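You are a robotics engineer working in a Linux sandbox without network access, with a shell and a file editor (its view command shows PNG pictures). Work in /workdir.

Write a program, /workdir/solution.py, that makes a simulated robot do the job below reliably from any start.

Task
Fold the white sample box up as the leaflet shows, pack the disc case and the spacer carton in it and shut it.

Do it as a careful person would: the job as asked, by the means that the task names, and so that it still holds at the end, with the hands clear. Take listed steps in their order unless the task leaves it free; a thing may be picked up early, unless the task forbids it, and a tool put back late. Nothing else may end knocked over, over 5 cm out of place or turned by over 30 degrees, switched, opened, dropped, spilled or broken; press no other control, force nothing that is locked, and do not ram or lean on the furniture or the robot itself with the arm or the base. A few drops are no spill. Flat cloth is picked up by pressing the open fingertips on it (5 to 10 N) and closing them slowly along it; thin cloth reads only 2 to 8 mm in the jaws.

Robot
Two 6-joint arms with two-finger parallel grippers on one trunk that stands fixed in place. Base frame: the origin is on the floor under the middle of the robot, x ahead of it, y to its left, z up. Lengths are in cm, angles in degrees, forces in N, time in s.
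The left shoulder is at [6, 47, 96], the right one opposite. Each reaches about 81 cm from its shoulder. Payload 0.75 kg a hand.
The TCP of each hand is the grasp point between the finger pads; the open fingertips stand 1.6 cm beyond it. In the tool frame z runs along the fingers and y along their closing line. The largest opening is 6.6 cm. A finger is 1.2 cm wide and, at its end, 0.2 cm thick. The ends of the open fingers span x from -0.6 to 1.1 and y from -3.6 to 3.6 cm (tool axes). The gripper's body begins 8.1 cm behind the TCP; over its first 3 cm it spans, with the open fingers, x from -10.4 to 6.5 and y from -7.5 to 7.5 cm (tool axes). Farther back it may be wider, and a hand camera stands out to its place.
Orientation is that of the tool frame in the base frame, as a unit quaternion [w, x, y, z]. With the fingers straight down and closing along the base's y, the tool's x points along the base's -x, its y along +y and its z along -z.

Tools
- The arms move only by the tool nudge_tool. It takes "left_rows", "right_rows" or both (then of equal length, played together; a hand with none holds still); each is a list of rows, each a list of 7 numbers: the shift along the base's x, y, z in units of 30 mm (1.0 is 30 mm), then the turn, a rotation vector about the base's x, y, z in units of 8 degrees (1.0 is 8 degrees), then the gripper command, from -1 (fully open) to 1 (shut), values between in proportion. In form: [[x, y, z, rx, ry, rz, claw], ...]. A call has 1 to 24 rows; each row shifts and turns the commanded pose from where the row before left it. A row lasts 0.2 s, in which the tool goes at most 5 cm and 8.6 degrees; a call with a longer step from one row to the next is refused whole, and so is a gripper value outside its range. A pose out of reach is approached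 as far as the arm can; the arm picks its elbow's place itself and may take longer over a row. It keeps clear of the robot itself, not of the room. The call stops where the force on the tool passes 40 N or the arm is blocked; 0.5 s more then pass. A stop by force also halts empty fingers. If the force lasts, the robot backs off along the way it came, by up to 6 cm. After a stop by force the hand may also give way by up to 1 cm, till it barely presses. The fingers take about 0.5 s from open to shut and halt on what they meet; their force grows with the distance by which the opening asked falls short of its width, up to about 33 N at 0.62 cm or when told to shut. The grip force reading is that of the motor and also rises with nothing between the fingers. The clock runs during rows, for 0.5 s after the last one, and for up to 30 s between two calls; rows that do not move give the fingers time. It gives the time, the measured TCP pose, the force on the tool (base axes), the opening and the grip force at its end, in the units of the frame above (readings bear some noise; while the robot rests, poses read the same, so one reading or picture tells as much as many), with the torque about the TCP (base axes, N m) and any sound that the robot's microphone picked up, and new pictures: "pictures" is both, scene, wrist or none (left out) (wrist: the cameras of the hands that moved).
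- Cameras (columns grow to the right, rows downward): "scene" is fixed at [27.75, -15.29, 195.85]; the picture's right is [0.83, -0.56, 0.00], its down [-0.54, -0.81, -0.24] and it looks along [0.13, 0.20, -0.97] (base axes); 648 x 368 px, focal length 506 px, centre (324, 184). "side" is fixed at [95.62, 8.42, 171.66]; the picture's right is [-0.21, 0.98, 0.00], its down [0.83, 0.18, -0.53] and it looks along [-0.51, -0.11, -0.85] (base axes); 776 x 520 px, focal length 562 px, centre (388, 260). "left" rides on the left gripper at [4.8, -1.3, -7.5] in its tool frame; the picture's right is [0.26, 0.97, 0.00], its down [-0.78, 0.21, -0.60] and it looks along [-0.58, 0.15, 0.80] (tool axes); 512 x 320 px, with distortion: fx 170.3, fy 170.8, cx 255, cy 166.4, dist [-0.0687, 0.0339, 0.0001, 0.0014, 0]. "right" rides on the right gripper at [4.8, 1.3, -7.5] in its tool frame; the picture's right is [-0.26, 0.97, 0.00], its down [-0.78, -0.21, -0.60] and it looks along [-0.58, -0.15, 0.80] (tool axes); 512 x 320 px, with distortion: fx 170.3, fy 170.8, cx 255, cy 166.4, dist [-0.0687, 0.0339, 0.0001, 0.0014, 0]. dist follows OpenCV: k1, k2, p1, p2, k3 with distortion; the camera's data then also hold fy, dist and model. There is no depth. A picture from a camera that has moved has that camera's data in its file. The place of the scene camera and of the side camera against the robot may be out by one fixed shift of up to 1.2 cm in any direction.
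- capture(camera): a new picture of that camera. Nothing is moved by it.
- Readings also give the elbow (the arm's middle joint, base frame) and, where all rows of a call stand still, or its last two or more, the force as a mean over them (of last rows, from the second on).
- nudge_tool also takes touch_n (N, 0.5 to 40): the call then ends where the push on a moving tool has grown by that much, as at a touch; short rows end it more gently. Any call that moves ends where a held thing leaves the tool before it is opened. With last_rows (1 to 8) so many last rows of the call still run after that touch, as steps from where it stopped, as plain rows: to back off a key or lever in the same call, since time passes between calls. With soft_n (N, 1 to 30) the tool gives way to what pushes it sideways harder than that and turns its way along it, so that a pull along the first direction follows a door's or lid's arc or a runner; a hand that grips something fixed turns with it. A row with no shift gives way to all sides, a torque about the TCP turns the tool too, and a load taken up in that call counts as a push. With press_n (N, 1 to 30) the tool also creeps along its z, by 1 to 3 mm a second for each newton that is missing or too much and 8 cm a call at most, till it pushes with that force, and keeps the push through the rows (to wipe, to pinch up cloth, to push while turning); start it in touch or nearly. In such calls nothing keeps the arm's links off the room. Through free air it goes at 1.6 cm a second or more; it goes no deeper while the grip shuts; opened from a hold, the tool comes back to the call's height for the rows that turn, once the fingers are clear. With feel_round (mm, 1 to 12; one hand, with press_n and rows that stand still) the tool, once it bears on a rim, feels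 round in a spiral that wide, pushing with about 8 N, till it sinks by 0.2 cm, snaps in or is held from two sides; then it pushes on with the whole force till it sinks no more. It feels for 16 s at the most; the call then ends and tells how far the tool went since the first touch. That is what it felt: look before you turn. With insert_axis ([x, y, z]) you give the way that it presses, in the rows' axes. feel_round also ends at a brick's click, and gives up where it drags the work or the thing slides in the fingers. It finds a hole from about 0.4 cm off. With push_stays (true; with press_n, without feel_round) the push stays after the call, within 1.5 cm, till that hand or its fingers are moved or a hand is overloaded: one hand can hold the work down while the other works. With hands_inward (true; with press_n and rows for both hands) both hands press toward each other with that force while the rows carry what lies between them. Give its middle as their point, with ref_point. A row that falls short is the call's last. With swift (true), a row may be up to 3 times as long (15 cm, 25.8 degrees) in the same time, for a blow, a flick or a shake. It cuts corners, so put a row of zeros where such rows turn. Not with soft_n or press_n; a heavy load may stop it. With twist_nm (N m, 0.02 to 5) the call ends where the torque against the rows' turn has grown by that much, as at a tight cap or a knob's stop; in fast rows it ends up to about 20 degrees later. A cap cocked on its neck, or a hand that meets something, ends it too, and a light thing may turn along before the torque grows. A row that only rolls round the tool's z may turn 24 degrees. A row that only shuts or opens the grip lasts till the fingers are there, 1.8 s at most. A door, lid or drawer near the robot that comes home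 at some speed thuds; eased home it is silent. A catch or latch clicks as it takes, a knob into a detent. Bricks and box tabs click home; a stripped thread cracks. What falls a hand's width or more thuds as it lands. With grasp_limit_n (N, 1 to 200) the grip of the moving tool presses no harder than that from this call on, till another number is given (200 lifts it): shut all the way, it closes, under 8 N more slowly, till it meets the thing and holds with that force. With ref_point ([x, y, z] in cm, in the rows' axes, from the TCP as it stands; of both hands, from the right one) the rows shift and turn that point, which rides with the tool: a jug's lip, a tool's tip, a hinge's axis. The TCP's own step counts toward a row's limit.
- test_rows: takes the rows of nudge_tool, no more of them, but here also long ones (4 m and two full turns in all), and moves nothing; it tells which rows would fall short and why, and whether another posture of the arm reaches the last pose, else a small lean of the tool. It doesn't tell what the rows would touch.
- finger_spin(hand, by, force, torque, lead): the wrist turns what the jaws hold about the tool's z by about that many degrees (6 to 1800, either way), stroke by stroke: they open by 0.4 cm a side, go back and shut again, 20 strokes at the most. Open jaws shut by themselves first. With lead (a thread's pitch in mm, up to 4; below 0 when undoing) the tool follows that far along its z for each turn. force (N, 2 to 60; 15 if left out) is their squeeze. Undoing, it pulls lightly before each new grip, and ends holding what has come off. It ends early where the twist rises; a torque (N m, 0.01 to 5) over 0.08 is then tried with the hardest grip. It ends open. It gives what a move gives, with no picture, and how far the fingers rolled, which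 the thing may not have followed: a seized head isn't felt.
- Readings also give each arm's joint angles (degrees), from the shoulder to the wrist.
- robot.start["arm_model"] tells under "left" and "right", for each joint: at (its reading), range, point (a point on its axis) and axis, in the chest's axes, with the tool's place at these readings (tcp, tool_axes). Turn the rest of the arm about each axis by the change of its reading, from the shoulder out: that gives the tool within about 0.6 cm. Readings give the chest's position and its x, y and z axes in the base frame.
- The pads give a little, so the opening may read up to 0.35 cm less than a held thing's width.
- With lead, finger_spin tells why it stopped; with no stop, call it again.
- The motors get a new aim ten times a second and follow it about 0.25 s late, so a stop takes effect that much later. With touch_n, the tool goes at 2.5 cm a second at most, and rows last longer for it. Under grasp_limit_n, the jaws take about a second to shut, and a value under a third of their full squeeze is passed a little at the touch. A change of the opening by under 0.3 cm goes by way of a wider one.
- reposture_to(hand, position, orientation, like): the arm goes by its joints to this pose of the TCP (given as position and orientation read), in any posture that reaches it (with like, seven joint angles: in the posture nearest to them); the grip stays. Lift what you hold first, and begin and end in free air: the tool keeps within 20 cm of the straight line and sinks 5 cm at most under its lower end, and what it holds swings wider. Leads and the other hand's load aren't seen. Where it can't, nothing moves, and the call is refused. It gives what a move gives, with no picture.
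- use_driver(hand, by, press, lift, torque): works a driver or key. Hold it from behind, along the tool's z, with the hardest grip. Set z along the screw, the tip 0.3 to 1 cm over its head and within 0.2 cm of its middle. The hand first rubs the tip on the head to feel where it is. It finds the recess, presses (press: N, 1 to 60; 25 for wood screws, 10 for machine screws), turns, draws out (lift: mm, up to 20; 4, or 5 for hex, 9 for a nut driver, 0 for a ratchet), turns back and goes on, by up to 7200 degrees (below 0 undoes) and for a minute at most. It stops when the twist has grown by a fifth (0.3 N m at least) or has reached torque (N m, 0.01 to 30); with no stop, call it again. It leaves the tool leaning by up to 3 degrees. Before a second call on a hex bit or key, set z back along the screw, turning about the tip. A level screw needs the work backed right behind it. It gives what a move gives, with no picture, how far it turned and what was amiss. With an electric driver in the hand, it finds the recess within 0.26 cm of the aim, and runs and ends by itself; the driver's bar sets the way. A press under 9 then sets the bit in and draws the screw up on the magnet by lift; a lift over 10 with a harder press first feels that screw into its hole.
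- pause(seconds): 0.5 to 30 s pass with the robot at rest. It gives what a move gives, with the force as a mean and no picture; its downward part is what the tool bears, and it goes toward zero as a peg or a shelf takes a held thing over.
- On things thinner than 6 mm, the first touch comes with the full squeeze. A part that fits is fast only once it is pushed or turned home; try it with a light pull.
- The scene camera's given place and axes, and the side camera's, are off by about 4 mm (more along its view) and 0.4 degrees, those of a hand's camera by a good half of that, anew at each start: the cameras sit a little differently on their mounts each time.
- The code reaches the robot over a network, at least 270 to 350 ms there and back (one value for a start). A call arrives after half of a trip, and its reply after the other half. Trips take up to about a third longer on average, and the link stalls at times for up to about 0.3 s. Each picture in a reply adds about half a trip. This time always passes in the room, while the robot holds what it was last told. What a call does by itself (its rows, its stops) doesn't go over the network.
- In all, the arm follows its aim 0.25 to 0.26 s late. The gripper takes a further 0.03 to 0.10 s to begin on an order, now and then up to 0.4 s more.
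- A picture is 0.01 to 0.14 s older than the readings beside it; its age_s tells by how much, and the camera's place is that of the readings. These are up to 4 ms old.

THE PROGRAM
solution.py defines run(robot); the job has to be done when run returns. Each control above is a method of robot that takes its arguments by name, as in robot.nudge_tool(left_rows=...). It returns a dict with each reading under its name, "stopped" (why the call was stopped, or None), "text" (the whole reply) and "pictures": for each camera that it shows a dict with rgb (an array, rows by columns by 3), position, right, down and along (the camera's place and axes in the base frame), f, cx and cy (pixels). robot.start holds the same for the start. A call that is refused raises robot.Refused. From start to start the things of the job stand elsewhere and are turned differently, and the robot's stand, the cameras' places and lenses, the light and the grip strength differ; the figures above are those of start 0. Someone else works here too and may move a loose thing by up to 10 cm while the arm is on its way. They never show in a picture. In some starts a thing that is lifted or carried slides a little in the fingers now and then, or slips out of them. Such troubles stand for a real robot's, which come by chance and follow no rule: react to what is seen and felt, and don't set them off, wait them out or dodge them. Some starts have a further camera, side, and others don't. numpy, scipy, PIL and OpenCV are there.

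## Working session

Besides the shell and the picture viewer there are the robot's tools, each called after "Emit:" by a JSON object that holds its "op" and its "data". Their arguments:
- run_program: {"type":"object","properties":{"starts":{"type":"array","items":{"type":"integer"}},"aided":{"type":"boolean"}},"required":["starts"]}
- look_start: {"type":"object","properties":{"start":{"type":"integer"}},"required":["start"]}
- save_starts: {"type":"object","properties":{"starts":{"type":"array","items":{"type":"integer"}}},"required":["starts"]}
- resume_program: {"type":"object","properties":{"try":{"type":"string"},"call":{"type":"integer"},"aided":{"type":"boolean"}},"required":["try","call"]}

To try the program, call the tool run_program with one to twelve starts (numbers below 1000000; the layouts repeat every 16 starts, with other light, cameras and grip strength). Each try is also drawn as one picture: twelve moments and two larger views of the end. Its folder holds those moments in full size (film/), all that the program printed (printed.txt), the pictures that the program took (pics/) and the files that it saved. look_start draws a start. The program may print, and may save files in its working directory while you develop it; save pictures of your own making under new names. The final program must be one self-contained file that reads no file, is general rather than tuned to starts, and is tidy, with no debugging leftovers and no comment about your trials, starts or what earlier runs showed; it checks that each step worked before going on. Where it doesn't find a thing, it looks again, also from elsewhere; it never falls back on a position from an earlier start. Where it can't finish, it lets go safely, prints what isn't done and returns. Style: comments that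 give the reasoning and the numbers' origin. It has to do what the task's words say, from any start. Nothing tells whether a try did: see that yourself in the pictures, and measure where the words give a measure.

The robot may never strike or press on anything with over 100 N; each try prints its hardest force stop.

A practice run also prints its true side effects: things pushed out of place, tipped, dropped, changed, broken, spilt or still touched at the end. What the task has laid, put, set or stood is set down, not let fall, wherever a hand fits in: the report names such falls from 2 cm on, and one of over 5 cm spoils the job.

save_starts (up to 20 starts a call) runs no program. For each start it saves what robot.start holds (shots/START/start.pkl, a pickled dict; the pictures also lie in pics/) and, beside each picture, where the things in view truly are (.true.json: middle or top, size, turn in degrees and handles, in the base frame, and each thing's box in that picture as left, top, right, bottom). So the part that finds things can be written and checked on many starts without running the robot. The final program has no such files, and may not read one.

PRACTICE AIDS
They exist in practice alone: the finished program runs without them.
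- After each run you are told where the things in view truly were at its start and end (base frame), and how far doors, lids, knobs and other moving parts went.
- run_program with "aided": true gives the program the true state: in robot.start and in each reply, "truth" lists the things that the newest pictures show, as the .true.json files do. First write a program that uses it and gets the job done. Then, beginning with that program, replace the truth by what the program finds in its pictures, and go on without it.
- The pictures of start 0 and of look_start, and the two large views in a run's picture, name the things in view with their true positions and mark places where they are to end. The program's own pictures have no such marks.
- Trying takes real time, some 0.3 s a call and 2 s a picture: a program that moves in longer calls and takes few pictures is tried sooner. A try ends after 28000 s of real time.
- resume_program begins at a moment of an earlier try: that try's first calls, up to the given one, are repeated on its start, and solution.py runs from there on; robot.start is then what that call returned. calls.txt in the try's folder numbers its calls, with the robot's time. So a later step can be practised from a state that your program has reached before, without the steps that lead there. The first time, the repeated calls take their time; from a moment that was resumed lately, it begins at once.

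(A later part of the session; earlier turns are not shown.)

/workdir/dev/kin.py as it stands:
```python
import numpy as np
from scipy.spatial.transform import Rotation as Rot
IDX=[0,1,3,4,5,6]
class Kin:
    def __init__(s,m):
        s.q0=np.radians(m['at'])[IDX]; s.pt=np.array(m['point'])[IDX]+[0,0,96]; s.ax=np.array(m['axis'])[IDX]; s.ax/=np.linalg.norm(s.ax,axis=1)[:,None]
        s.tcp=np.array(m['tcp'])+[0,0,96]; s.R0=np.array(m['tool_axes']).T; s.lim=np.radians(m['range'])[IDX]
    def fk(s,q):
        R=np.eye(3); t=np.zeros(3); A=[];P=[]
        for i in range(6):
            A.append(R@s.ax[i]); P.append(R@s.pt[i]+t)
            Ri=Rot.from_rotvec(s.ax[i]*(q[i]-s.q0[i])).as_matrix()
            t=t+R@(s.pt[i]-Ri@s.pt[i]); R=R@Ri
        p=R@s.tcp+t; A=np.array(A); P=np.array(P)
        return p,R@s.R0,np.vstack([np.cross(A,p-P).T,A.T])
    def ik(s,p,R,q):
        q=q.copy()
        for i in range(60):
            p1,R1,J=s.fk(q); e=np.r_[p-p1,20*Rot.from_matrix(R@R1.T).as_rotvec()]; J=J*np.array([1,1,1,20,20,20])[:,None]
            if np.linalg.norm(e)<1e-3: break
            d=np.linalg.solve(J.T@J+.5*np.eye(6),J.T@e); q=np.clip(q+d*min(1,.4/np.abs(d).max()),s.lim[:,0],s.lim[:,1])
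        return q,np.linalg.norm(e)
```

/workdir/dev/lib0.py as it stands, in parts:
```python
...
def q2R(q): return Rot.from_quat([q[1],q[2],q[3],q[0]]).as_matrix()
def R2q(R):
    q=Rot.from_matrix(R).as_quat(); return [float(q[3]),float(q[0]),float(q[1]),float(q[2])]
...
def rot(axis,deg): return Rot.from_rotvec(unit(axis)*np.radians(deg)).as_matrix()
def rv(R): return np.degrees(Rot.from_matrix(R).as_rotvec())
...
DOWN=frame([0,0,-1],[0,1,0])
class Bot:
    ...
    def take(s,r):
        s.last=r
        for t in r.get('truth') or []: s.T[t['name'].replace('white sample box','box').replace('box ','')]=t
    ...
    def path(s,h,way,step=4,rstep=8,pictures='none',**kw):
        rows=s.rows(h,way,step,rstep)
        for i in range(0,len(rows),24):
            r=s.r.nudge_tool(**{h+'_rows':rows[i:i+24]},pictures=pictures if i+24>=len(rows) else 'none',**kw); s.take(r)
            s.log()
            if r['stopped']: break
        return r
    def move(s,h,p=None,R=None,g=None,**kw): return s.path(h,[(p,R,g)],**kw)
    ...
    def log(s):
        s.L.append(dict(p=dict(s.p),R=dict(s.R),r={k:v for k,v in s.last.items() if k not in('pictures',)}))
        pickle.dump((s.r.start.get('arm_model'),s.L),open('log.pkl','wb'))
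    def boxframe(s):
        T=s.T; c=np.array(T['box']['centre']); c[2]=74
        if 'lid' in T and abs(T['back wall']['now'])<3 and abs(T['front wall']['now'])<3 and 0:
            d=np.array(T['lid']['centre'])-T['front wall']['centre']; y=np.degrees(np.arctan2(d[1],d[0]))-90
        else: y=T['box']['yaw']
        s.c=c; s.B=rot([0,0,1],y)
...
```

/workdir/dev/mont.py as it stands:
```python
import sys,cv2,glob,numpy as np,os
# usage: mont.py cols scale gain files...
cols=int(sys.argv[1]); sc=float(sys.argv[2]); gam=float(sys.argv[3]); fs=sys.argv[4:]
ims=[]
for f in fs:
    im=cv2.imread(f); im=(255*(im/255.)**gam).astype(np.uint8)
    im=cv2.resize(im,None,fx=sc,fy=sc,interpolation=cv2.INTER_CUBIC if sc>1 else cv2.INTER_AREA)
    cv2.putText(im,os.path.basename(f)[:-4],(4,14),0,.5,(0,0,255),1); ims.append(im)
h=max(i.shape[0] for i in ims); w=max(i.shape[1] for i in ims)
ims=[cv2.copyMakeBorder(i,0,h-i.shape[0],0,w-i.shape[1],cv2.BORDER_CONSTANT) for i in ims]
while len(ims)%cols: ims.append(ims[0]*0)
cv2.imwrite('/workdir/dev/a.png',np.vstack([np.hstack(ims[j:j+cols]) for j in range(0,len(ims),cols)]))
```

```bash
cd /workdir; cat > dev/fit3.py <<'EOF'
import sys,pickle,glob; sys.path.insert(0,'/workdir/dev')
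from kin import *; from lib0 import *
for f in sys.argv[1:]:
    am,L=pickle.load(open(f+'/log.pkl','rb'))
    for h in('left','right'):
        K=Kin(am[h]); pq=None
        for l in L:
            r=l['r']; q=np.radians(r[h+'_joint angles'])[IDX]; p,R,J=K.fk(q)
            pm=np.array(r[h+'_position']); Rm=q2R(r[h+'_orientation'])
            dq=np.linalg.solve(J,np.r_[l['p'][h]-pm,np.radians(rv(l['R'][h]@Rm.T))])
            tau=-J.T@np.r_[np.array(r[h+'_force'])/100,r[h+'_moment']]
            if pq is None or np.abs(q-pq).max()>.002: print(h[0],'q',np.degrees(q).round(0),'dq',np.degrees(dq),'tau',tau)
            pq=q
EOF
python3 dev/fit3.py runs/007*; python3 -c "import matplotlib" 
```

```text
l q [ 46.  26. 101.  45.  42. -88.] dq [ 0.05  0.81  0.82  1.7  -1.49 -1.84] tau [-0.35  1.22  1.08 -0.3   0.17  0.  ]
l q [  46.   36.  102.   56.   35. -102.] dq [ 0.02  1.1   0.43  2.54 -1.65 -2.48] tau [-0.02  0.86  0.49 -0.14 -0.1  -0.01]
l q [  46.   38.  102.   61.   34. -107.] dq [ 0.28  2.64 -0.1   2.24 -2.09 -2.57] tau [ 0.42  8.92  0.65 -0.09 -1.95  0.1 ]
l q [  46.   38.  102.   61.   34. -107.] dq [ 0.23  2.61 -0.05  2.19 -1.95 -2.45] tau [ 0.18  9.04  1.29 -0.3  -1.92  0.06]
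l q [  46.   38.  102.   61.   34. -108.] dq [ 0.15  2.49  0.22  2.29 -2.01 -2.34] tau [-0.34  8.57  2.13 -0.4  -1.93  0.14]
r q [ 17.  -6. 115.   0.  72.  17.] dq [-0.01 -0.46  0.51 -0.09 -0.75  0.13] tau [ 0.17  0.12  0.13  0.1   0.07 -0.03]
r q [ 37.  58.  39.  38.  78. -39.] dq [ 0.05 -0.39 -0.05  0.61 -0.6  -0.84] tau [-1.31 -0.28 -1.35  0.01 -1.59 -0.01]
r q [ 37.  65.  42.  40.  69. -47.] dq [ 0.15 -0.69  1.24  0.52 -1.3  -0.72] tau [ 0.09  0.55  0.3  -0.07 -0.01  0.02]
r q [ 37.  67.  42.  41.  68. -48.] dq [ 0.5   0.92  0.42 -0.17 -1.76 -1.84] tau [ 0.73  7.8   1.1  -0.48 -3.24 -0.29]
r q [ 37.  66.  44.  41.  67. -49.] dq [ 0.84 -0.62  1.9  -0.03 -1.3  -1.17] tau [ 1.32  7.4   4.29 -0.96  0.7  -0.  ]
r q [ 37.  65.  46.  42.  65. -51.] dq [ 1.21 -0.55  1.71 -0.07 -0.65  0.1 ] tau [ 2.39  6.68  4.81 -0.72  1.7   0.2 ]
r q [ 37.  64.  48.  42.  64. -52.] dq [ 1.57 -0.6   1.82  0.04 -0.42  0.74] tau [ 1.94  6.28  5.34 -0.88  2.36  0.27]
r q [ 37.  63.  50.  42.  63. -52.] dq [ 1.82 -0.39  1.42 -0.06 -0.24  0.9 ] tau [ 2.37  5.59  4.91 -0.6   2.29  0.27]
r q [ 37.  62.  51.  42.  62. -52.] dq [ 2.03 -0.63  1.93  0.13 -0.38  0.71] tau [ 2.89  6.18  5.35 -0.58  2.45  0.29]
r q [ 37.  61.  53.  43.  61. -53.] dq [ 2.26 -0.56  1.78  0.14 -0.15  0.77] tau [ 3.26  6.06  5.51 -0.55  2.68  0.29]
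r q [ 37.  61.  53.  43.  61. -53.] dq [ 2.26 -0.76  1.54 -0.1   0.04  1.1 ] tau [ 3.71  5.13  5.42 -0.48  3.08  0.28]
r q [ 37.  61.  53.  43.  61. -53.] dq [ 2.27 -1.02  1.39  0.08  0.3   1.27] tau [ 3.61  4.32  4.97 -0.27  3.04  0.33]
r q [ 37.  61.  53.  42.  61. -53.] dq [ 2.31 -1.23  1.17  0.21  0.49  1.73] tau [ 2.82  3.43  4.3  -0.26  2.83  0.33]
r q [ 37.  61.  53.  42.  62. -52.] dq [ 2.36 -1.65  1.39  0.45  0.32  1.33] tau [ 3.47  2.51  4.08 -0.03  3.16  0.27]
r q [ 37.  61.  54.  42.  62. -52.] dq [ 2.38 -2.06  1.6   0.62  0.29  0.99] tau [4.08 1.2  3.36 0.36 3.18 0.26]
r q [ 37.  60.  54.  42.  62. -52.] dq [ 2.54 -2.05  1.39  0.64  0.19  1.  ] tau [4.57 0.83 3.36 0.41 3.37 0.22]
r q [ 37.  60.  55.  42.  62. -52.] dq [ 2.67 -2.08  1.26  0.76  0.21  0.96] tau [4.55 0.81 3.23 0.48 3.19 0.24]
r q [ 39.  59.  56.  42.  62. -50.] dq [ 0.88 -2.13  0.76  0.58 -0.36 -0.31] tau [ 0.64 -0.25  1.08  0.    1.27  0.03]
r q [ 40.  58.  58.  42.  62. -50.] dq [ 0.32 -2.37  0.93  0.64 -1.01 -0.5 ] tau [ 0.6  -0.34  1.31 -0.09  1.39  0.02]
r q [ 41.  57.  60.  42.  61. -50.] dq [ 0.22 -2.19  0.66  0.59 -0.77 -0.54] tau [ 0.9  -0.02  1.37 -0.09  1.28 -0.02]
r q [ 42.  56.  61.  42.  61. -50.] dq [ 0.2  -2.35  0.89  0.6  -0.88 -0.73] tau [ 1.05 -0.23  1.27 -0.04  1.3   0.01]
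r q [ 42.  55.  63.  43.  60. -50.] dq [ 0.29 -2.03  0.43  0.5  -0.71 -0.59] tau [ 0.98 -0.35  1.37 -0.04  1.39  0.04]
r q [ 42.  54.  64.  43.  59. -50.] dq [ 0.24 -2.2   0.66  0.54 -0.82 -0.73] tau [ 1.08 -0.2   1.34 -0.03  1.29  0.04]
r q [ 38.  56.  50.  40.  70. -45.] dq [ 0.41 -0.27 -0.19  0.14 -0.52 -0.32] tau [-0.93 -0.02 -1.22 -0.   -1.32 -0.01]
r q [ 38.  56.  47.  39.  74. -42.] dq [ 0.38 -2.54  0.26  0.13 -0.64 -0.27] tau [-0.86 -0.85 -0.44 -0.07 -0.01 -0.  ]Traceback (most recent call last):
  File "<string>", line 1, in <module>
    import matplotlib
ModuleNotFoundError: No module named 'matplotlib'
```

```bash
cd /workdir; cat >> dev/lib0.py <<'EOF'
    def repo(s,h,p,R):
        r=s.r.reposture_to(hand=h,position=[float(x) for x in p],orientation=R2q(R)); s.take(r); s.p[h]=np.array(p,float); s.R[h]=R; s.log(); return r
EOF
cat > dev/e.py <<'EOF'
def run(robot):
    b=Bot(robot); rng=np.random.default_rng(1); b.boxframe()
    print(b.repo('right',[38,-30,95],DOWN)['text'])
    b.repo('left',[38,30,95],DOWN)
    for h,s in(('left',1),('right',-1)):
        for k in range(12):
            p=np.array([rng.uniform(32,50),s*rng.uniform(-2,22),rng.uniform(82,90)])
            R=rot([0,1,0],rng.uniform(-30,10))@rot([1,0,0],-s*rng.uniform(10,40))@rot([0,0,1],-s*rng.uniform(0,120))@DOWN
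            b.move(h,p,R,-1)
            for i in range(5):
                b.move(h,p+rng.uniform(-2.5,2.5,3),Rot.from_rotvec(rng.uniform(-.08,.08,3)).as_matrix()@R,step=1.5,pictures='wrist' if i>2 else 'none')
        b.move(h,[35,s*35,98],DOWN)
EOF
cat dev/lib0.py dev/e.py > solution.py
```

```text
(no output)
```

Emit:
{"op": "run_program", "data": {"starts": [13], "aided": true}}

```text
start 13: the program ran to its end; ended at 241 s after 148 calls; force stops 0; side effects: none; picture: runs/008_start13/film.png
truly, at the start (base frame, cm): white sample box middle [47.1, 4.7, 74.1], turned 3.0 degrees; disc case middle [39.6, -33.0, 75.1], turned -32.0 degrees; white sample box inside top [47.1, 4.9, 74.3], turned 3.0 degrees; spacer carton middle [52.2, -33.0, 75.1], turned 98.0 degrees; white sample box left side middle [35.4, 4.2, 74.1], turned to 0.0 degrees (shut 90.0, open 0.0); white sample box left back ear middle [34.9, 15.8, 74.1], turned to 0.0 degrees (shut 90.0, open 0.0); white sample box left front ear middle [36.0, -7.6, 74.1], turned to -0.0 degrees (shut 90.0, open 0.0); white sample box back wall middle [46.6, 16.4, 74.1], turned to -0.0 degrees (shut 90.0, open 0.0); white sample box front wall middle [47.7, -7.0, 74.1], turned to -0.0 degrees (shut 90.0, open 0.0); white sample box inner wall middle [47.9, -12.7, 74.1], turned to -0.0 degrees (shut 90.0, open 0.0); white sample box wall top middle [47.8, -9.9, 74.1], turned to -0.0 degrees (shut 90.0, open 0.0); white sample box left lid wing middle [35.4, 27.5, 74.1], turned to 0.0 degrees (shut 90.0, open 0.0); white sample box right side middle [58.8, 5.2, 74.1], turned to 0.0 degrees (shut 90.0, open 0.0); white sample box lid middle [46.1, 27.6, 74.1], turned to 0.0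 degrees (shut 90.0, open 0.0); white sample box right back ear middle [58.3, 16.9, 74.1], turned to 0.0 degrees (shut 90.0, open 0.0); white sample box right front ear middle [59.3, -6.5, 74.1], turned to -0.0 degrees (shut 90.0, open 0.0)
truly, at the end (base frame, cm): white sample box middle [47.1, 4.7, 74.1], turned 3.0 degrees; disc case middle [39.6, -33.0, 75.1], turned -32.0 degrees; white sample box inside top [47.1, 4.9, 74.3], turned 3.0 degrees; spacer carton middle [52.2, -33.0, 75.1], turned 98.0 degrees; white sample box left lid wing middle [35.4, 27.5, 74.1], turned to 0.0 degrees (shut 90.0, open 0.0); white sample box lid flap middle [45.6, 38.3, 74.1], turned to 0.0 degrees (shut 90.0, open 0.0); white sample box lid middle [46.1, 27.6, 74.1], turned to 0.0 degrees (shut 90.0, open 0.0); white sample box left back ear middle [34.9, 15.8, 74.1], turned to 0.0 degrees (shut 90.0, open 0.0); white sample box back wall middle [46.6, 16.4, 74.1], turned to -0.0 degrees (shut 90.0, open 0.0); white sample box right lid wing middle [56.7, 28.4, 74.1], turned to 0.0 degrees (shut 90.0, open 0.0); white sample box inner wall middle [47.9, -12.7, 74.1], turned to -0.0 degrees (shut 90.0, open 0.0); white sample box left front ear middle [36.0, -7.6, 74.1], turned to -0.0 degrees (shut 90.0, open 0.0); white sample box right back ear middle [58.3, 16.9, 74.1], turned to 0.0 degrees (shut 90.0, open 0.0); white sample box wall top middle [47.8, -9.9, 74.1], turned to -0.0 degrees (shut 90.0, open 0.0); white sample box left side middle [35.4, 4.2, 74.1], turned to 0.0 degrees (shut 90.0, open 0.0); white sample box front wall middle [47.7, -7.0, 74.1], turned to -0.0 degrees (shut 90.0, open 0.0)
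truly, parts that move: white sample box left side turns from 90 (shut) to 0 (open) degrees: 0 at the start, 0 to 0 on the way, 0 at the end; white sample box left back ear turns from 90 (shut) to 0 (open) degrees: 0 at the start, 0 to 0 on the way, 0 at the end; white sample box left front ear turns from 90 (shut) to 0 (open) degrees: -0 at the start, -0 to -0 on the way, -0 at the end; white sample box back wall turns from 90 (shut) to 0 (open) degrees: -0 at the start, -0 to -0 on the way, -0 at the end; white sample box front wall turns from 90 (shut) to 0 (open) degrees: -0 at the start, -0 to -0 on the way, -0 at the end; white sample box inner wall turns from 90 (shut) to 0 (open) degrees: -0 at the start, -0 to -0 on the way, -0 at the end; white sample box wall top turns from 90 (shut) to 0 (open) degrees: -0 at the start, -0 to -0 on the way, -0 at the end; white sample box left lid wing turns from 90 (shut) to 0 (open) degrees: 0 at the start, 0 to 0 on the way, 0 at the end
t: 1.3
left_position: [34.92, 4.82, 100.37]
left_orientation: [-0.004, 0.003, 1.0, 0.007]
left_force: [1.2, -1.4, 2.1]
left_moment: [0.06, 0.04, 0.01]
left_opening: 6.6
left_grip_force: 0.1
left_joint angles: [55.6, 33.6, 0.0, 51.3, 0.0, 96.0, 55.3]
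left_elbow: [18.19, 29.19, 117.69]
right_position: [37.87, -29.96, 94.15]
right_orientation: [-0.012, 0.001, 1.0, -0.006]
right_force: [3.3, 1.9, -0.1]
right_moment: [-0.03, 0.1, -0.08]
right_opening: 6.6
right_grip_force: 0.0
right_joint angles: [28.1, 5.6, 0.0, 106.2, 0.1, 69.8, 28.1]
right_elbow: [13.79, -42.8, 125.3]
chest position: [0.01, 0.02, 96.01]
chest axes: [[1.0, 0.0, 0.0], [0.0, 1.0, 0.0], [0.0, 0.0, 1.0]]
```

```bash
cd /workdir; cat > dev/fit2.py <<'EOF'
import sys,pickle,glob; sys.path.insert(0,'/workdir/dev')
from kin import *; from lib0 import *
for f in sys.argv[1:]:
    am,L=pickle.load(open(f+'/log.pkl','rb'))
    for h in('left','right'):
        K=Kin(am[h]); pq=None; D=[]
        for l in L[2:]:
            r=l['r']; q=np.radians(r[h+'_joint angles'])[IDX]; p,R,J=K.fk(q)
            pm=np.array(r[h+'_position']); Rm=q2R(r[h+'_orientation'])
            dq=np.linalg.solve(J,np.r_[l['p'][h]-pm,np.radians(rv(l['R'][h]@Rm.T))])
            tau=-J.T@np.r_[np.array(r[h+'_force'])/100,r[h+'_moment']]
            Fm=np.array(r[h+'_force'])/100
            # gravity levers: tcp, wrist
            w=p-R[:,2]*12; Jw=J[:3]+np.cross(J[3:].T,w-p).T
            if pq is not None and np.abs(q-pq).max()>.005 and np.abs(dq).max()<.1: D.append(np.r_[np.degrees(dq),q-pq,Jw[2]/50,tau,np.sin(q[1])])
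            pq=q
        D=np.array(D); print(h,len(D))
        for j in range(6):
            m=np.abs(D[:,6+j])>.025; d=D[m]; sg=np.sign(d[:,6+j]); g=d[:,12+j]
            for X in (np.c_[sg,1+0*sg],np.c_[sg,1+0*sg,g],np.c_[sg,1+0*sg,g,sg*abs(g)]):
                c=np.linalg.lstsq(X,d[:,j],rcond=None)[0]; print(' j',j,len(d),c,'res %.2f'%(d[:,j]-X@c).std(),end=' | ')
            X=np.c_[sg,1+0*sg]; c=np.linalg.lstsq(X,d[:,18+j],rcond=None)[0]; print('tau',c,'%.2f'%(d[:,18+j]-X@c).std())
EOF
python3 dev/fit2.py runs/008*; cd runs/008*/pics; python3 ../../../dev/mont.py 4 .8 1 $(ls *left.png *right.png | awk 'NR%3==0' | head -16)
```

```text
left 71
 j 0 46 [ 0.1  -0.16] res 0.21 |  j 0 46 [ 0.1  -0.16  0.  ] res 0.21 |  j 0 46 [ 0.1  -0.16  0.    0.  ] res 0.21 | tau [ 0.08 -0.02] 0.40
 j 1 39 [ 0.82 -1.14] res 0.29 |  j 1 39 [0.9  0.53 1.74] res 0.18 |  j 1 39 [0.17 0.47 1.73 0.76] res 0.15 | tau [ 0.08 -0.28] 0.25
 j 2 60 [ 0.46 -0.22] res 0.29 |  j 2 60 [ 0.47 -0.37 -0.27] res 0.29 |  j 2 60 [ 0.05 -0.39 -0.33  0.77] res 0.29 | tau [ 0.97 -0.02] 0.34
 j 3 57 [0.42 0.16] res 0.70 |  j 3 57 [0.39 0.08 7.65] res 0.66 |  j 3 57 [ 0.53  0.08  7.71 -4.91] res 0.65 | tau [-0.    0.01] 0.08
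 j 4 62 [ 0.32 -0.19] res 0.25 |  j 4 62 [ 0.32 -0.2  -0.28] res 0.25 |  j 4 62 [ 0.3  -0.2  -0.14  0.59] res 0.25 | tau [-0.4   0.04] 0.54
 j 5 65 [ 0.35 -0.23] res 0.65 |  j 5 65 [    0.35    -0.13 10640.09] res 0.64 |  j 5 65 [    0.36    -0.13 10651.12 -1581.83] res 0.64 | tau [-0.01 -0.  ] 0.02
right 69
 j 0 37 [0.04 0.08] res 0.23 |  j 0 37 [0.04 0.08 0.  ] res 0.23 |  j 0 37 [0.04 0.08 0.   0.  ] res 0.23 | tau [0.09 0.02] 0.33
 j 1 50 [ 0.48 -0.49] res 1.37 |  j 1 50 [0.7  5.34 6.41] res 1.17 |  j 1 50 [-1.42  5.03  6.15  2.32] res 1.14 | tau [ 0.13 -0.21] 0.28
 j 2 58 [ 0.3  -1.04] res 1.46 |  j 2 58 [ 0.36 -5.04 -7.23] res 1.44 |  j 2 58 [ 0.69 -5.08 -7.3  -0.61] res 1.44 | tau [ 0.91 -0.05] 0.31
 j 3 58 [ 0.19 -0.21] res 1.18 |  j 3 58 [ 0.21 -0.1  -2.83] res 1.18 |  j 3 58 [ 0.14 -0.1  -2.91  1.62] res 1.18 | tau [-0.01  0.02] 0.10
 j 4 54 [0.28 0.07] res 0.40 |  j 4 54 [0.25 0.21 4.77] res 0.38 |  j 4 54 [0.21 0.22 4.8  1.4 ] res 0.38 | tau [-0.39  0.06] 0.47
 j 5 60 [0.2  0.15] res 0.77 |  j 5 60 [    0.2      0.38 -6472.09] res 0.73 |  j 5 60 [   -0.11     0.34 -5447.99  6877.37] res 0.71 | tau [-0.01  0.  ] 0.03
```

View /workdir/dev/a.png

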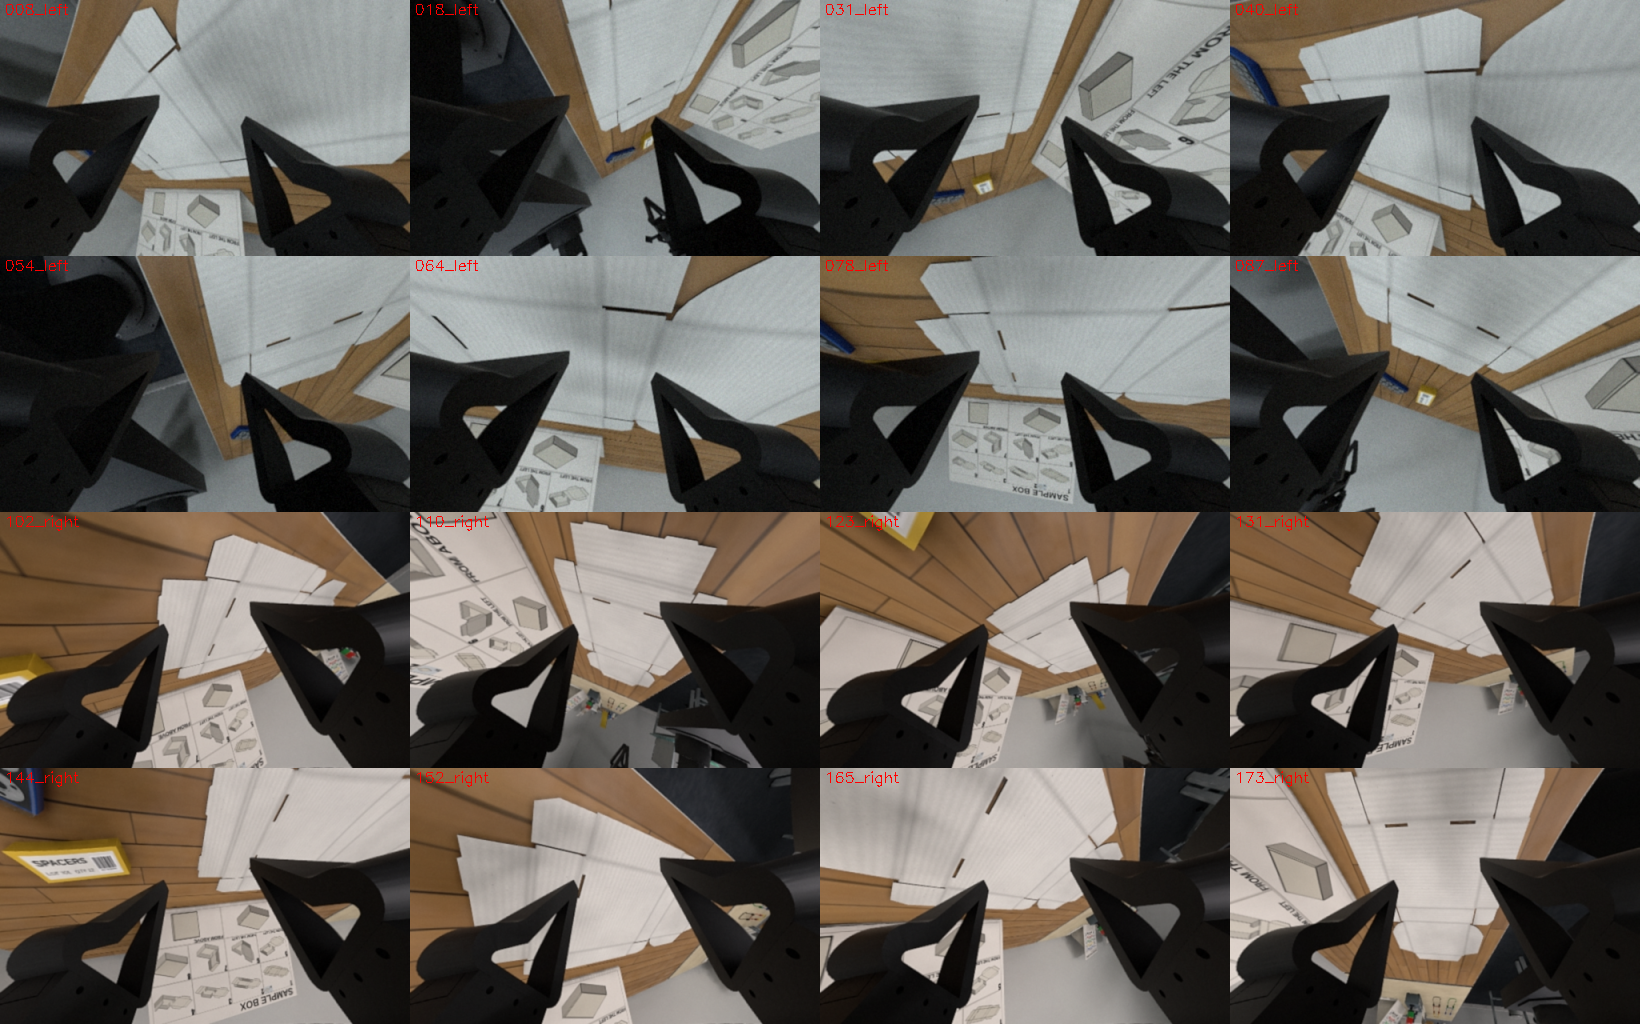

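```bash
cd /workdir; cat > dev/vis0.py <<'EOF'
import numpy as np, cv2, json, glob
from scipy.spatial.transform import Rotation as Rot
from scipy.ndimage import map_coordinates
def load(f):
    P=json.load(open(f[:-4]+'.json')); P['rgb']=cv2.imread(f)[...,::-1].copy()
    for k in('position','right','down','along'): P[k]=np.array(P[k])
    return P
def proj(P,Rc,pc,X):
    Y=(X-pc)@Rc; z=np.maximum(Y[...,2],.1); x=Y[...,0]/z; y=Y[...,1]/z
    if 'dist' in P:
        k1,k2,p1,p2,k3=P['dist']; r2=x*x+y*y; s=1+r2*(k1+r2*(k2+r2*k3))
        x,y=x*s+2*p1*x*y+p2*(r2+2*x*x),y*s+p1*(r2+2*y*y)+2*p2*x*y
    return np.stack([P['f']*x+P['cx'],P.get('fy',P['f'])*y+P['cy']],-1)
HALF=[(0,-19.7),(3.2,-19.7),(3.2,-19.95),(6.8,-19.95),(6.8,-19.7),(8.75,-19.7),(8.75,-14.6),(9.15,-14.3),(9.35,-14.6),(13,-14.6),(14.05,-13.2),(14.05,-8.8),(14.25,-8.8),(14.25,8.8),(14.05,8.8),(14.05,13.2),(13,14.6),(9.35,14.6),(8.9,14.8),(10.5,15.6),(12,17.3),(12.7,19.3),(12.7,29.4),(8.7,31),(8.3,31.6),(7.1,35.8),(0,35.8)]
def samples():
    S=[];N=[]
    for sx in(1,-1):
        H=np.array(HALF)*[sx,1]
        for a,b in zip(H[:-1],H[1:]):
            L=np.linalg.norm(b-a)
            if L<1.2: continue
            n=int(L/.5); t=(b-a)/L
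            for u in (np.arange(n)+.5)/n: S.append(a+(b-a)*u); N.append(np.array([t[1],-t[0]])*sx)
    return np.c_[S,np.zeros(len(S))],np.c_[N,np.zeros(len(S))]
def fit(P,c,B,S,N):
    im=P['rgb'].astype('f'); w=cv2.GaussianBlur(im[...,2],(0,0),.8); dark=cv2.dilate((im.max(2)<48).astype('u1'),np.ones((5,5)))
    R0=B.T@np.array([P['right'],P['down'],P['along']]).T; p0=(P['position']-c)@B
    x=np.zeros(6)
    def cam(x): return Rot.from_rotvec(x[3:]).as_matrix()@R0,p0+x[:3]
    for rad in(22,16,12,8,5,3,3):
        Rc,pc=cam(x); X=S+[0,0,.3]*(((pc-S)*N).sum(1)<0)[:,None]
        u=proj(P,Rc,pc,X); t=proj(P,Rc,pc,X+.05*np.cross([0,0,1],N))-u; t/=np.linalg.norm(t,axis=1)[:,None]+1e-9; n=np.c_[t[:,1],-t[:,0]]
        n*=np.sign(((proj(P,Rc,pc,X+.05*N)-u)*n).sum(1))[:,None]
        k=np.arange(-rad,rad+.1,.5); G=u[:,None]+n[:,None]*k[:,None]
        pr=map_coordinates(w,[G[...,1],G[...,0]],order=1,cval=np.nan); dk=map_coordinates(dark,[G[...,1],G[...,0]],order=0,cval=1)
        g=-np.gradient(pr,axis=1); g[dk>0]=0; g=np.nan_to_num(g); j=g.argmax(1); ok=(g.max(1)>4)&(j>0)&(j<len(k)-1)&(((X-pc)@Rc)[:,2]>2)
        j=np.clip(j,1,len(k)-2); i=np.arange(len(j)); a,b,cc=g[i,j-1],g[i,j],g[i,j+1]; d=k[j]+.25*(a-cc)/(a-2*b+cc-1e-9)
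        tg=(u+n*d[:,None])[ok]; X=X[ok]; n=n[ok]
        if ok.sum()<20: return None
        for it in range(4):
            f=lambda x:((proj(P,*cam(x),X)-tg)*n).sum(1)
            r=f(x); J=np.array([(f(x+1e-4*e)-r)/1e-4 for e in np.eye(6)]).T
            W=1/(1+(r/(rad/5))**2); pri=np.diag([1,1,1,150,150,150.])
            H=J.T@(J*W[:,None])+pri; x=x-np.linalg.solve(H,J.T@(W*r)+pri@x)
    return cam(x),(R0,p0),np.median(np.abs(r)),ok.sum(),np.sqrt(np.diag(np.linalg.inv(H)))
if __name__=='__main__':
    np.set_printoptions(precision=2,suppress=True,linewidth=200)
    T={t['name']:t for t in json.load(open('shots/13/pics/000_scene.true.json'))['things']}
    c=np.array(T['white sample box']['centre']);c[2]=74;d=np.array(T['white sample box lid']['centre'])-np.array(T['white sample box inner wall']['centre']); B=Rot.from_rotvec([0,0,np.arctan2(d[1],d[0])-np.pi/2]).as_matrix()
    S,N=samples(); k=28
    ys,xs=np.meshgrid(np.arange(-22,38,1/k),np.arange(-16,16,1/k)); G=np.stack([xs,ys,0*xs+.3],-1); acc=0;ws=0
    for f in sorted(glob.glob('runs/008*/pics/*t.png'))[2:]:
        P=load(f); o=fit(P,c,B,S,N)
        if o is None: continue
        (Rc,pc),(R0,p0),res,n,sd=o
        dR=Rc@R0.T; ct=np.array([4.8,-1.3 if 'left' in f else 1.3,-7.5])
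        s=1 if 'left' in f else -1
        camT=np.array([[0.26*s,0.97,0],[-0.78,0.21*s,-0.6],[-0.58,0.15*s,0.8]]).T; Rt=R0@np.linalg.inv(camT)
        tcp0=p0-Rt@ct; tcp1=pc-dR@Rt@ct; w=np.degrees(Rot.from_matrix(dR).as_rotvec())
        print(f[-13:],'tcp',tcp0,'d',tcp1-tcp0,'rot',w,'tool',w@Rt,'res %.2f'%res,n,sd[:3])
        if res<.45 and n>70:
            u=proj(P,Rc,pc,G).astype('f'); im=cv2.remap(P['rgb'][...,::-1],u[...,0],u[...,1],cv2.INTER_CUBIC).astype('f')
            v=G-pc; D=np.linalg.norm(v,axis=-1); good=cv2.erode((P['rgb'].max(2)>50).astype('u1'),np.ones((7,7)))
            w=(pc[2]/D**3)**3*cv2.remap(good,u[...,0],u[...,1],cv2.INTER_NEAREST)*((v@Rc)[...,2]>.4*D)
            acc=acc+im*w[...,None]; ws=ws+w
    im=(acc/(ws[...,None]+1e-30)).clip(0,255).astype('u1').copy()
    for sx in(1,-1): cv2.polylines(im,[np.array([[(y+22)*k,(sx*x+16)*k] for x,y in HALF]).round().astype('i')],False,(0,0,255),1)
    cv2.imwrite('dev/a.png',im)
EOF
python3 dev/vis0.py
```

```text
/008_left.png tcp [-3.24 17.62  8.76] d [-0.39  0.43 -0.32] rot [ 1.28 -0.76 -0.43] tool [-1.3   0.61  0.56] res 0.23 155 [0.16 0.07 0.07]
/010_left.png tcp [-5.26 14.76  9.19] d [-0.41  0.36 -0.36] rot [ 1.4  -1.36 -0.32] tool [-1.9   0.24  0.49] res 0.21 141 [0.15 0.05 0.13]
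/016_left.png tcp [-15.52   4.53  12.03] d [-0.24  0.08 -0.15] rot [ 0.45 -1.1  -1.17] tool [-0.36  0.11  1.62] res 0.09 138 [0.08 0.3  0.19]
/018_left.png tcp [-15.37   7.65  12.14] d [-0.29  0.06 -0.09] rot [ 0.11 -0.78 -1.17] tool [-0.35 -0.36  1.32] res 0.07 153 [0.07 0.32 0.18]
/024_left.png tcp [-0.82  4.49 10.27] d [-0.09  0.14 -0.18] rot [ 0.46 -0.72 -1.17] tool [-0.06 -0.04  1.45] res 0.13 110 [0.42 0.24 0.18]
/025_left.png tcp [ 2.57  4.17 13.62] d [-0.11  0.24 -0.3 ] rot [ 0.59 -0.75 -1.1 ] tool [0.07 0.04 1.45] res 0.14 97 [0.43 0.25 0.33]
/031_left.png tcp [ 4.99  0.49 10.57] d [-0.13  0.18 -0.08] rot [ 0.6  -1.4  -0.63] tool [-1.14  0.31  1.15] res 0.09 85 [0.39 0.22 0.22]
/033_left.png tcp [ 3.8  -0.89  7.46] d [-0.21  0.18 -0.07] rot [ 0.54 -1.21 -0.78] tool [-0.79  0.22  1.3 ] res 0.08 82 [0.55 0.46 0.34]
/039_left.png tcp [-7.09 14.89 10.33] d [-0.52  0.19 -0.36] rot [ 1.48 -1.09 -0.69] tool [-1.69 -0.11  0.98] res 0.13 180 [0.06 0.04 0.1 ]
/040_left.png tcp [-6.26 12.74  7.37] d [-0.56  0.2  -0.36] rot [ 1.46 -1.13 -0.73] tool [-1.73 -0.14  0.95] res 0.10 165 [0.05 0.03 0.08]
/047_left.png tcp [0.22 5.27 9.37] d [-0.19  0.26 -0.25] rot [ 1.6  -1.31 -0.27] tool [-2.06  0.1   0.22] res 0.26 114 [0.16 0.14 0.06]
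/048_left.png tcp [-3.84  6.53  8.  ] d [-0.24  0.57 -0.23] rot [ 1.13 -1.62 -0.18] tool [-1.88 -0.57  0.19] res 0.13 114 [0.09 0.12 0.05]
/054_left.png tcp [-16.71  -1.96  10.06] d [ 0.04  0.26 -0.23] rot [ 0.41 -1.43 -0.59] tool [-0.92  0.91  0.94] res 0.13 86 [0.08 0.24 0.25]
/056_left.png tcp [-16.11  -3.27  13.67] d [ 0.12  0.3  -0.35] rot [ 0.43 -1.59 -0.37] tool [-1.03  1.11  0.75] res 0.18 100 [0.14 0.24 0.28]
/062_left.png tcp [-5.24 11.01  6.82] d [-0.64 -0.06 -0.17] rot [ 1.14 -1.66 -0.93] tool [-1.23 -1.02  1.54] res 0.14 85 [0.1  0.06 0.1 ]
/064_left.png tcp [-6.56 10.95  6.41] d [-0.59 -0.09 -0.14] rot [ 0.96 -1.86 -0.87] tool [-1.04 -1.56  1.25] res 0.16 94 [0.08 0.04 0.18]
/070_left.png tcp [-2.53  8.82  8.34] d [-0.08 -0.25  0.16] rot [ 0.68 -1.21 -1.05] tool [-0.8   0.62  1.41] res 0.11 130 [0.11 0.04 0.06]
/072_left.png tcp [-5.38  8.01  6.37] d [-0.07 -0.19  0.05] rot [ 0.77 -1.02 -1.21] tool [-0.35  0.54  1.64] res 0.10 127 [0.08 0.03 0.06]
/078_left.png tcp [-10.44  -3.31  10.01] d [-0.63 -0.09 -0.37] rot [ 0.37 -2.35 -0.6 ] tool [-0.68 -2.09  1.05] res 0.27 140 [0.06 0.21 0.16]
/080_left.png tcp [-10.7   -4.27  10.28] d [-0.61 -0.04 -0.4 ] rot [ 0.44 -2.3  -0.72] tool [-0.7  -1.95  1.28] res 0.19 144 [0.05 0.19 0.16]
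/086_left.png tcp [-2.16 -5.36 11.56] d [-0.23  0.52 -0.61] rot [ 1.29 -0.97 -0.37] tool [-0.74  1.29  0.73] res 0.11 98 [0.32 0.17 0.07]
/087_left.png tcp [-0.81 -4.74 13.33] d [-0.21  0.54 -0.59] rot [ 1.11 -1.09 -0.08] tool [-1.03  1.03  0.56] res 0.12 109 [0.32 0.18 0.07]
/093_left.png tcp [0.27 4.01 9.55] d [-1.56 -0.32  0.53] rot [ 3.13 -1.32  1.93] tool [0.37 3.88 0.06] res 0.26 107 [0.23 0.24 0.08]
/094_left.png tcp [-1.65  4.1   8.52] d [-1.27 -0.22 -0.04] rot [ 2.05 -1.19  0.95] tool [0.11 2.48 0.55] res 0.25 108 [0.2  0.21 0.09]
102_right.png tcp [ -7.62 -19.88  10.1 ] d [-1.06  0.34 -0.54] rot [-3.95 -4.41  6.2 ] tool [ 3.06  0.91 -7.96] res 0.19 227 [0.04 0.03 0.09]
103_right.png tcp [ -8.7  -19.46  10.7 ] d [-1.17  0.21 -0.71] rot [-4.29 -4.27  6.04] tool [ 3.57  1.93 -7.54] res 0.30 232 [0.05 0.04 0.1 ]
109_right.png tcp [ -5.02 -20.15  14.23] d [-0.75  0.74 -0.06] rot [-4.48 -4.39  6.  ] tool [ 0.4   2.43 -8.33] res 0.22 278 [0.08 0.03 0.07]
110_right.png tcp [ -2.08 -19.61  13.43] d [-0.66  1.05  0.21] rot [-4.33 -4.37  6.1 ] tool [ 0.79  2.07 -8.39] res 0.23 273 [0.09 0.02 0.06]
116_right.png tcp [-14.94  -9.22   8.59] d [-0.77  0.41 -0.14] rot [-2.39 -5.19  6.18] tool [ 2.7  -2.47 -7.57] res 0.20 189 [0.03 0.1  0.08]
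118_right.png tcp [-15.08  -7.84  10.83] d [-0.81  0.71 -0.19] rot [-2.4  -5.53  5.84] tool [ 2.57 -2.27 -7.65] res 0.33 212 [0.03 0.09 0.09]
123_right.png tcp [  0.03 -26.65  12.13] d [-0.66  0.15 -0.57] rot [-5.   -3.52  5.87] tool [ 1.9   4.14 -7.17] res 0.16 221 [0.11 0.04 0.06]
125_right.png tcp [  0.09 -22.92  12.43] d [-0.64  0.22 -0.62] rot [-4.8  -3.91  5.55] tool [ 2.52  3.95 -6.89] res 0.17 214 [0.1  0.03 0.05]
130_right.png tcp [ -4.37 -16.63  13.91] d [-0.86  1.01  0.13] rot [-4.32 -4.88  5.88] tool [ 2.41  0.36 -8.44] res 0.27 208 [0.09 0.06 0.09]
131_right.png tcp [ -4.03 -16.52  14.27] d [-0.53  0.77  0.05] rot [-4.09 -4.58  5.81] tool [ 2.83  0.93 -7.92] res 0.18 188 [0.15 0.05 0.12]
137_right.png tcp [ -2.16 -24.85  13.13] d [-0.4   0.03 -0.12] rot [-4.34 -3.01  6.13] tool [ 4.04  0.44 -7.  ] res 0.22 94 [0.24 0.12 0.21]
138_right.png tcp [ -1.14 -25.96  14.12] d [ 0.46 -1.01 -0.19] rot [ 0.01 -0.35  7.17] tool [-1.18  2.38 -6.68] res 0.49 79 [0.46 0.16 0.44]
144_right.png tcp [ -3.59 -24.29  14.79] d [ 0.71  0.66 -0.6 ] rot [-2.34  2.06 -4.35] tool [3.04 1.58 4.08] res 0.59 54 [0.63 0.2  0.88]
145_right.png tcp [ -2.35 -22.53  16.7 ] d [ 1.02  0.7  -1.19] rot [-3.19 -2.1   2.63] tool [ 2.48 -0.28 -3.91] res 0.77 91 [0.43 0.14 0.66]
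151_right.png tcp [ -8.77 -10.27  12.78] d [-0.67  0.35 -0.77] rot [-3.66 -5.23  5.06] tool [ 4.83  0.33 -6.55] res 0.24 227 [0.06 0.05 0.08]
152_right.png tcp [ -8.97 -10.15  10.71] d [-0.61  0.27 -0.69] rot [-3.5  -4.81  5.14] tool [ 4.86  0.77 -6.13] res 0.20 198 [0.08 0.04 0.1 ]
158_right.png tcp [ -9.39 -18.59  15.06] d [-0.54  0.56 -0.14] rot [-3.98 -4.77  5.8 ] tool [ 1.09  3.2  -7.81] res 0.16 270 [0.08 0.03 0.08]
159_right.png tcp [ -6.93 -17.4   13.  ] d [-0.73  0.67 -0.09] rot [-4.09 -4.58  6.15] tool [ 0.78  2.51 -8.3 ] res 0.24 258 [0.07 0.03 0.06]
165_right.png tcp [-2.21 -9.41 12.01] d [-1.02  0.77 -0.61] rot [-4.57 -5.17  4.63] tool [ 3.96  2.2  -6.98] res 0.46 179 [0.11 0.07 0.06]
166_right.png tcp [-2.   -6.39 12.99] d [-0.88  0.92 -0.44] rot [-4.28 -5.87  4.31] tool [ 4.66  1.16 -6.96] res 0.43 175 [0.13 0.1  0.05]
171_right.png tcp [-4.63 -5.58 13.08] d [ 0.41 -0.76  0.42] rot [-2.31 -4.24  3.8 ] tool [ 3.33  2.58 -4.49] res 0.52 172 [0.21 0.25 0.08]
173_right.png tcp [-2.29 -8.26 15.61] d [0.11 0.95 0.1 ] rot [-3.64 -5.09  3.98] tool [ 3.92  4.13 -4.76] res 0.21 213 [0.15 0.05 0.05]
178_right.png tcp [-18.3  -14.97  12.22] d [-0.79  0.61  0.04] rot [-2.84 -4.92  6.3 ] tool [ 0.97  2.54 -8.05] res 0.20 198 [0.05 0.05 0.18]
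179_right.png tcp [-17.31 -17.94  12.23] d [-0.73  0.5  -0.01] rot [-3.15 -4.79  6.14] tool [ 0.81  2.82 -7.89] res 0.17 203 [0.05 0.07 0.18]
```

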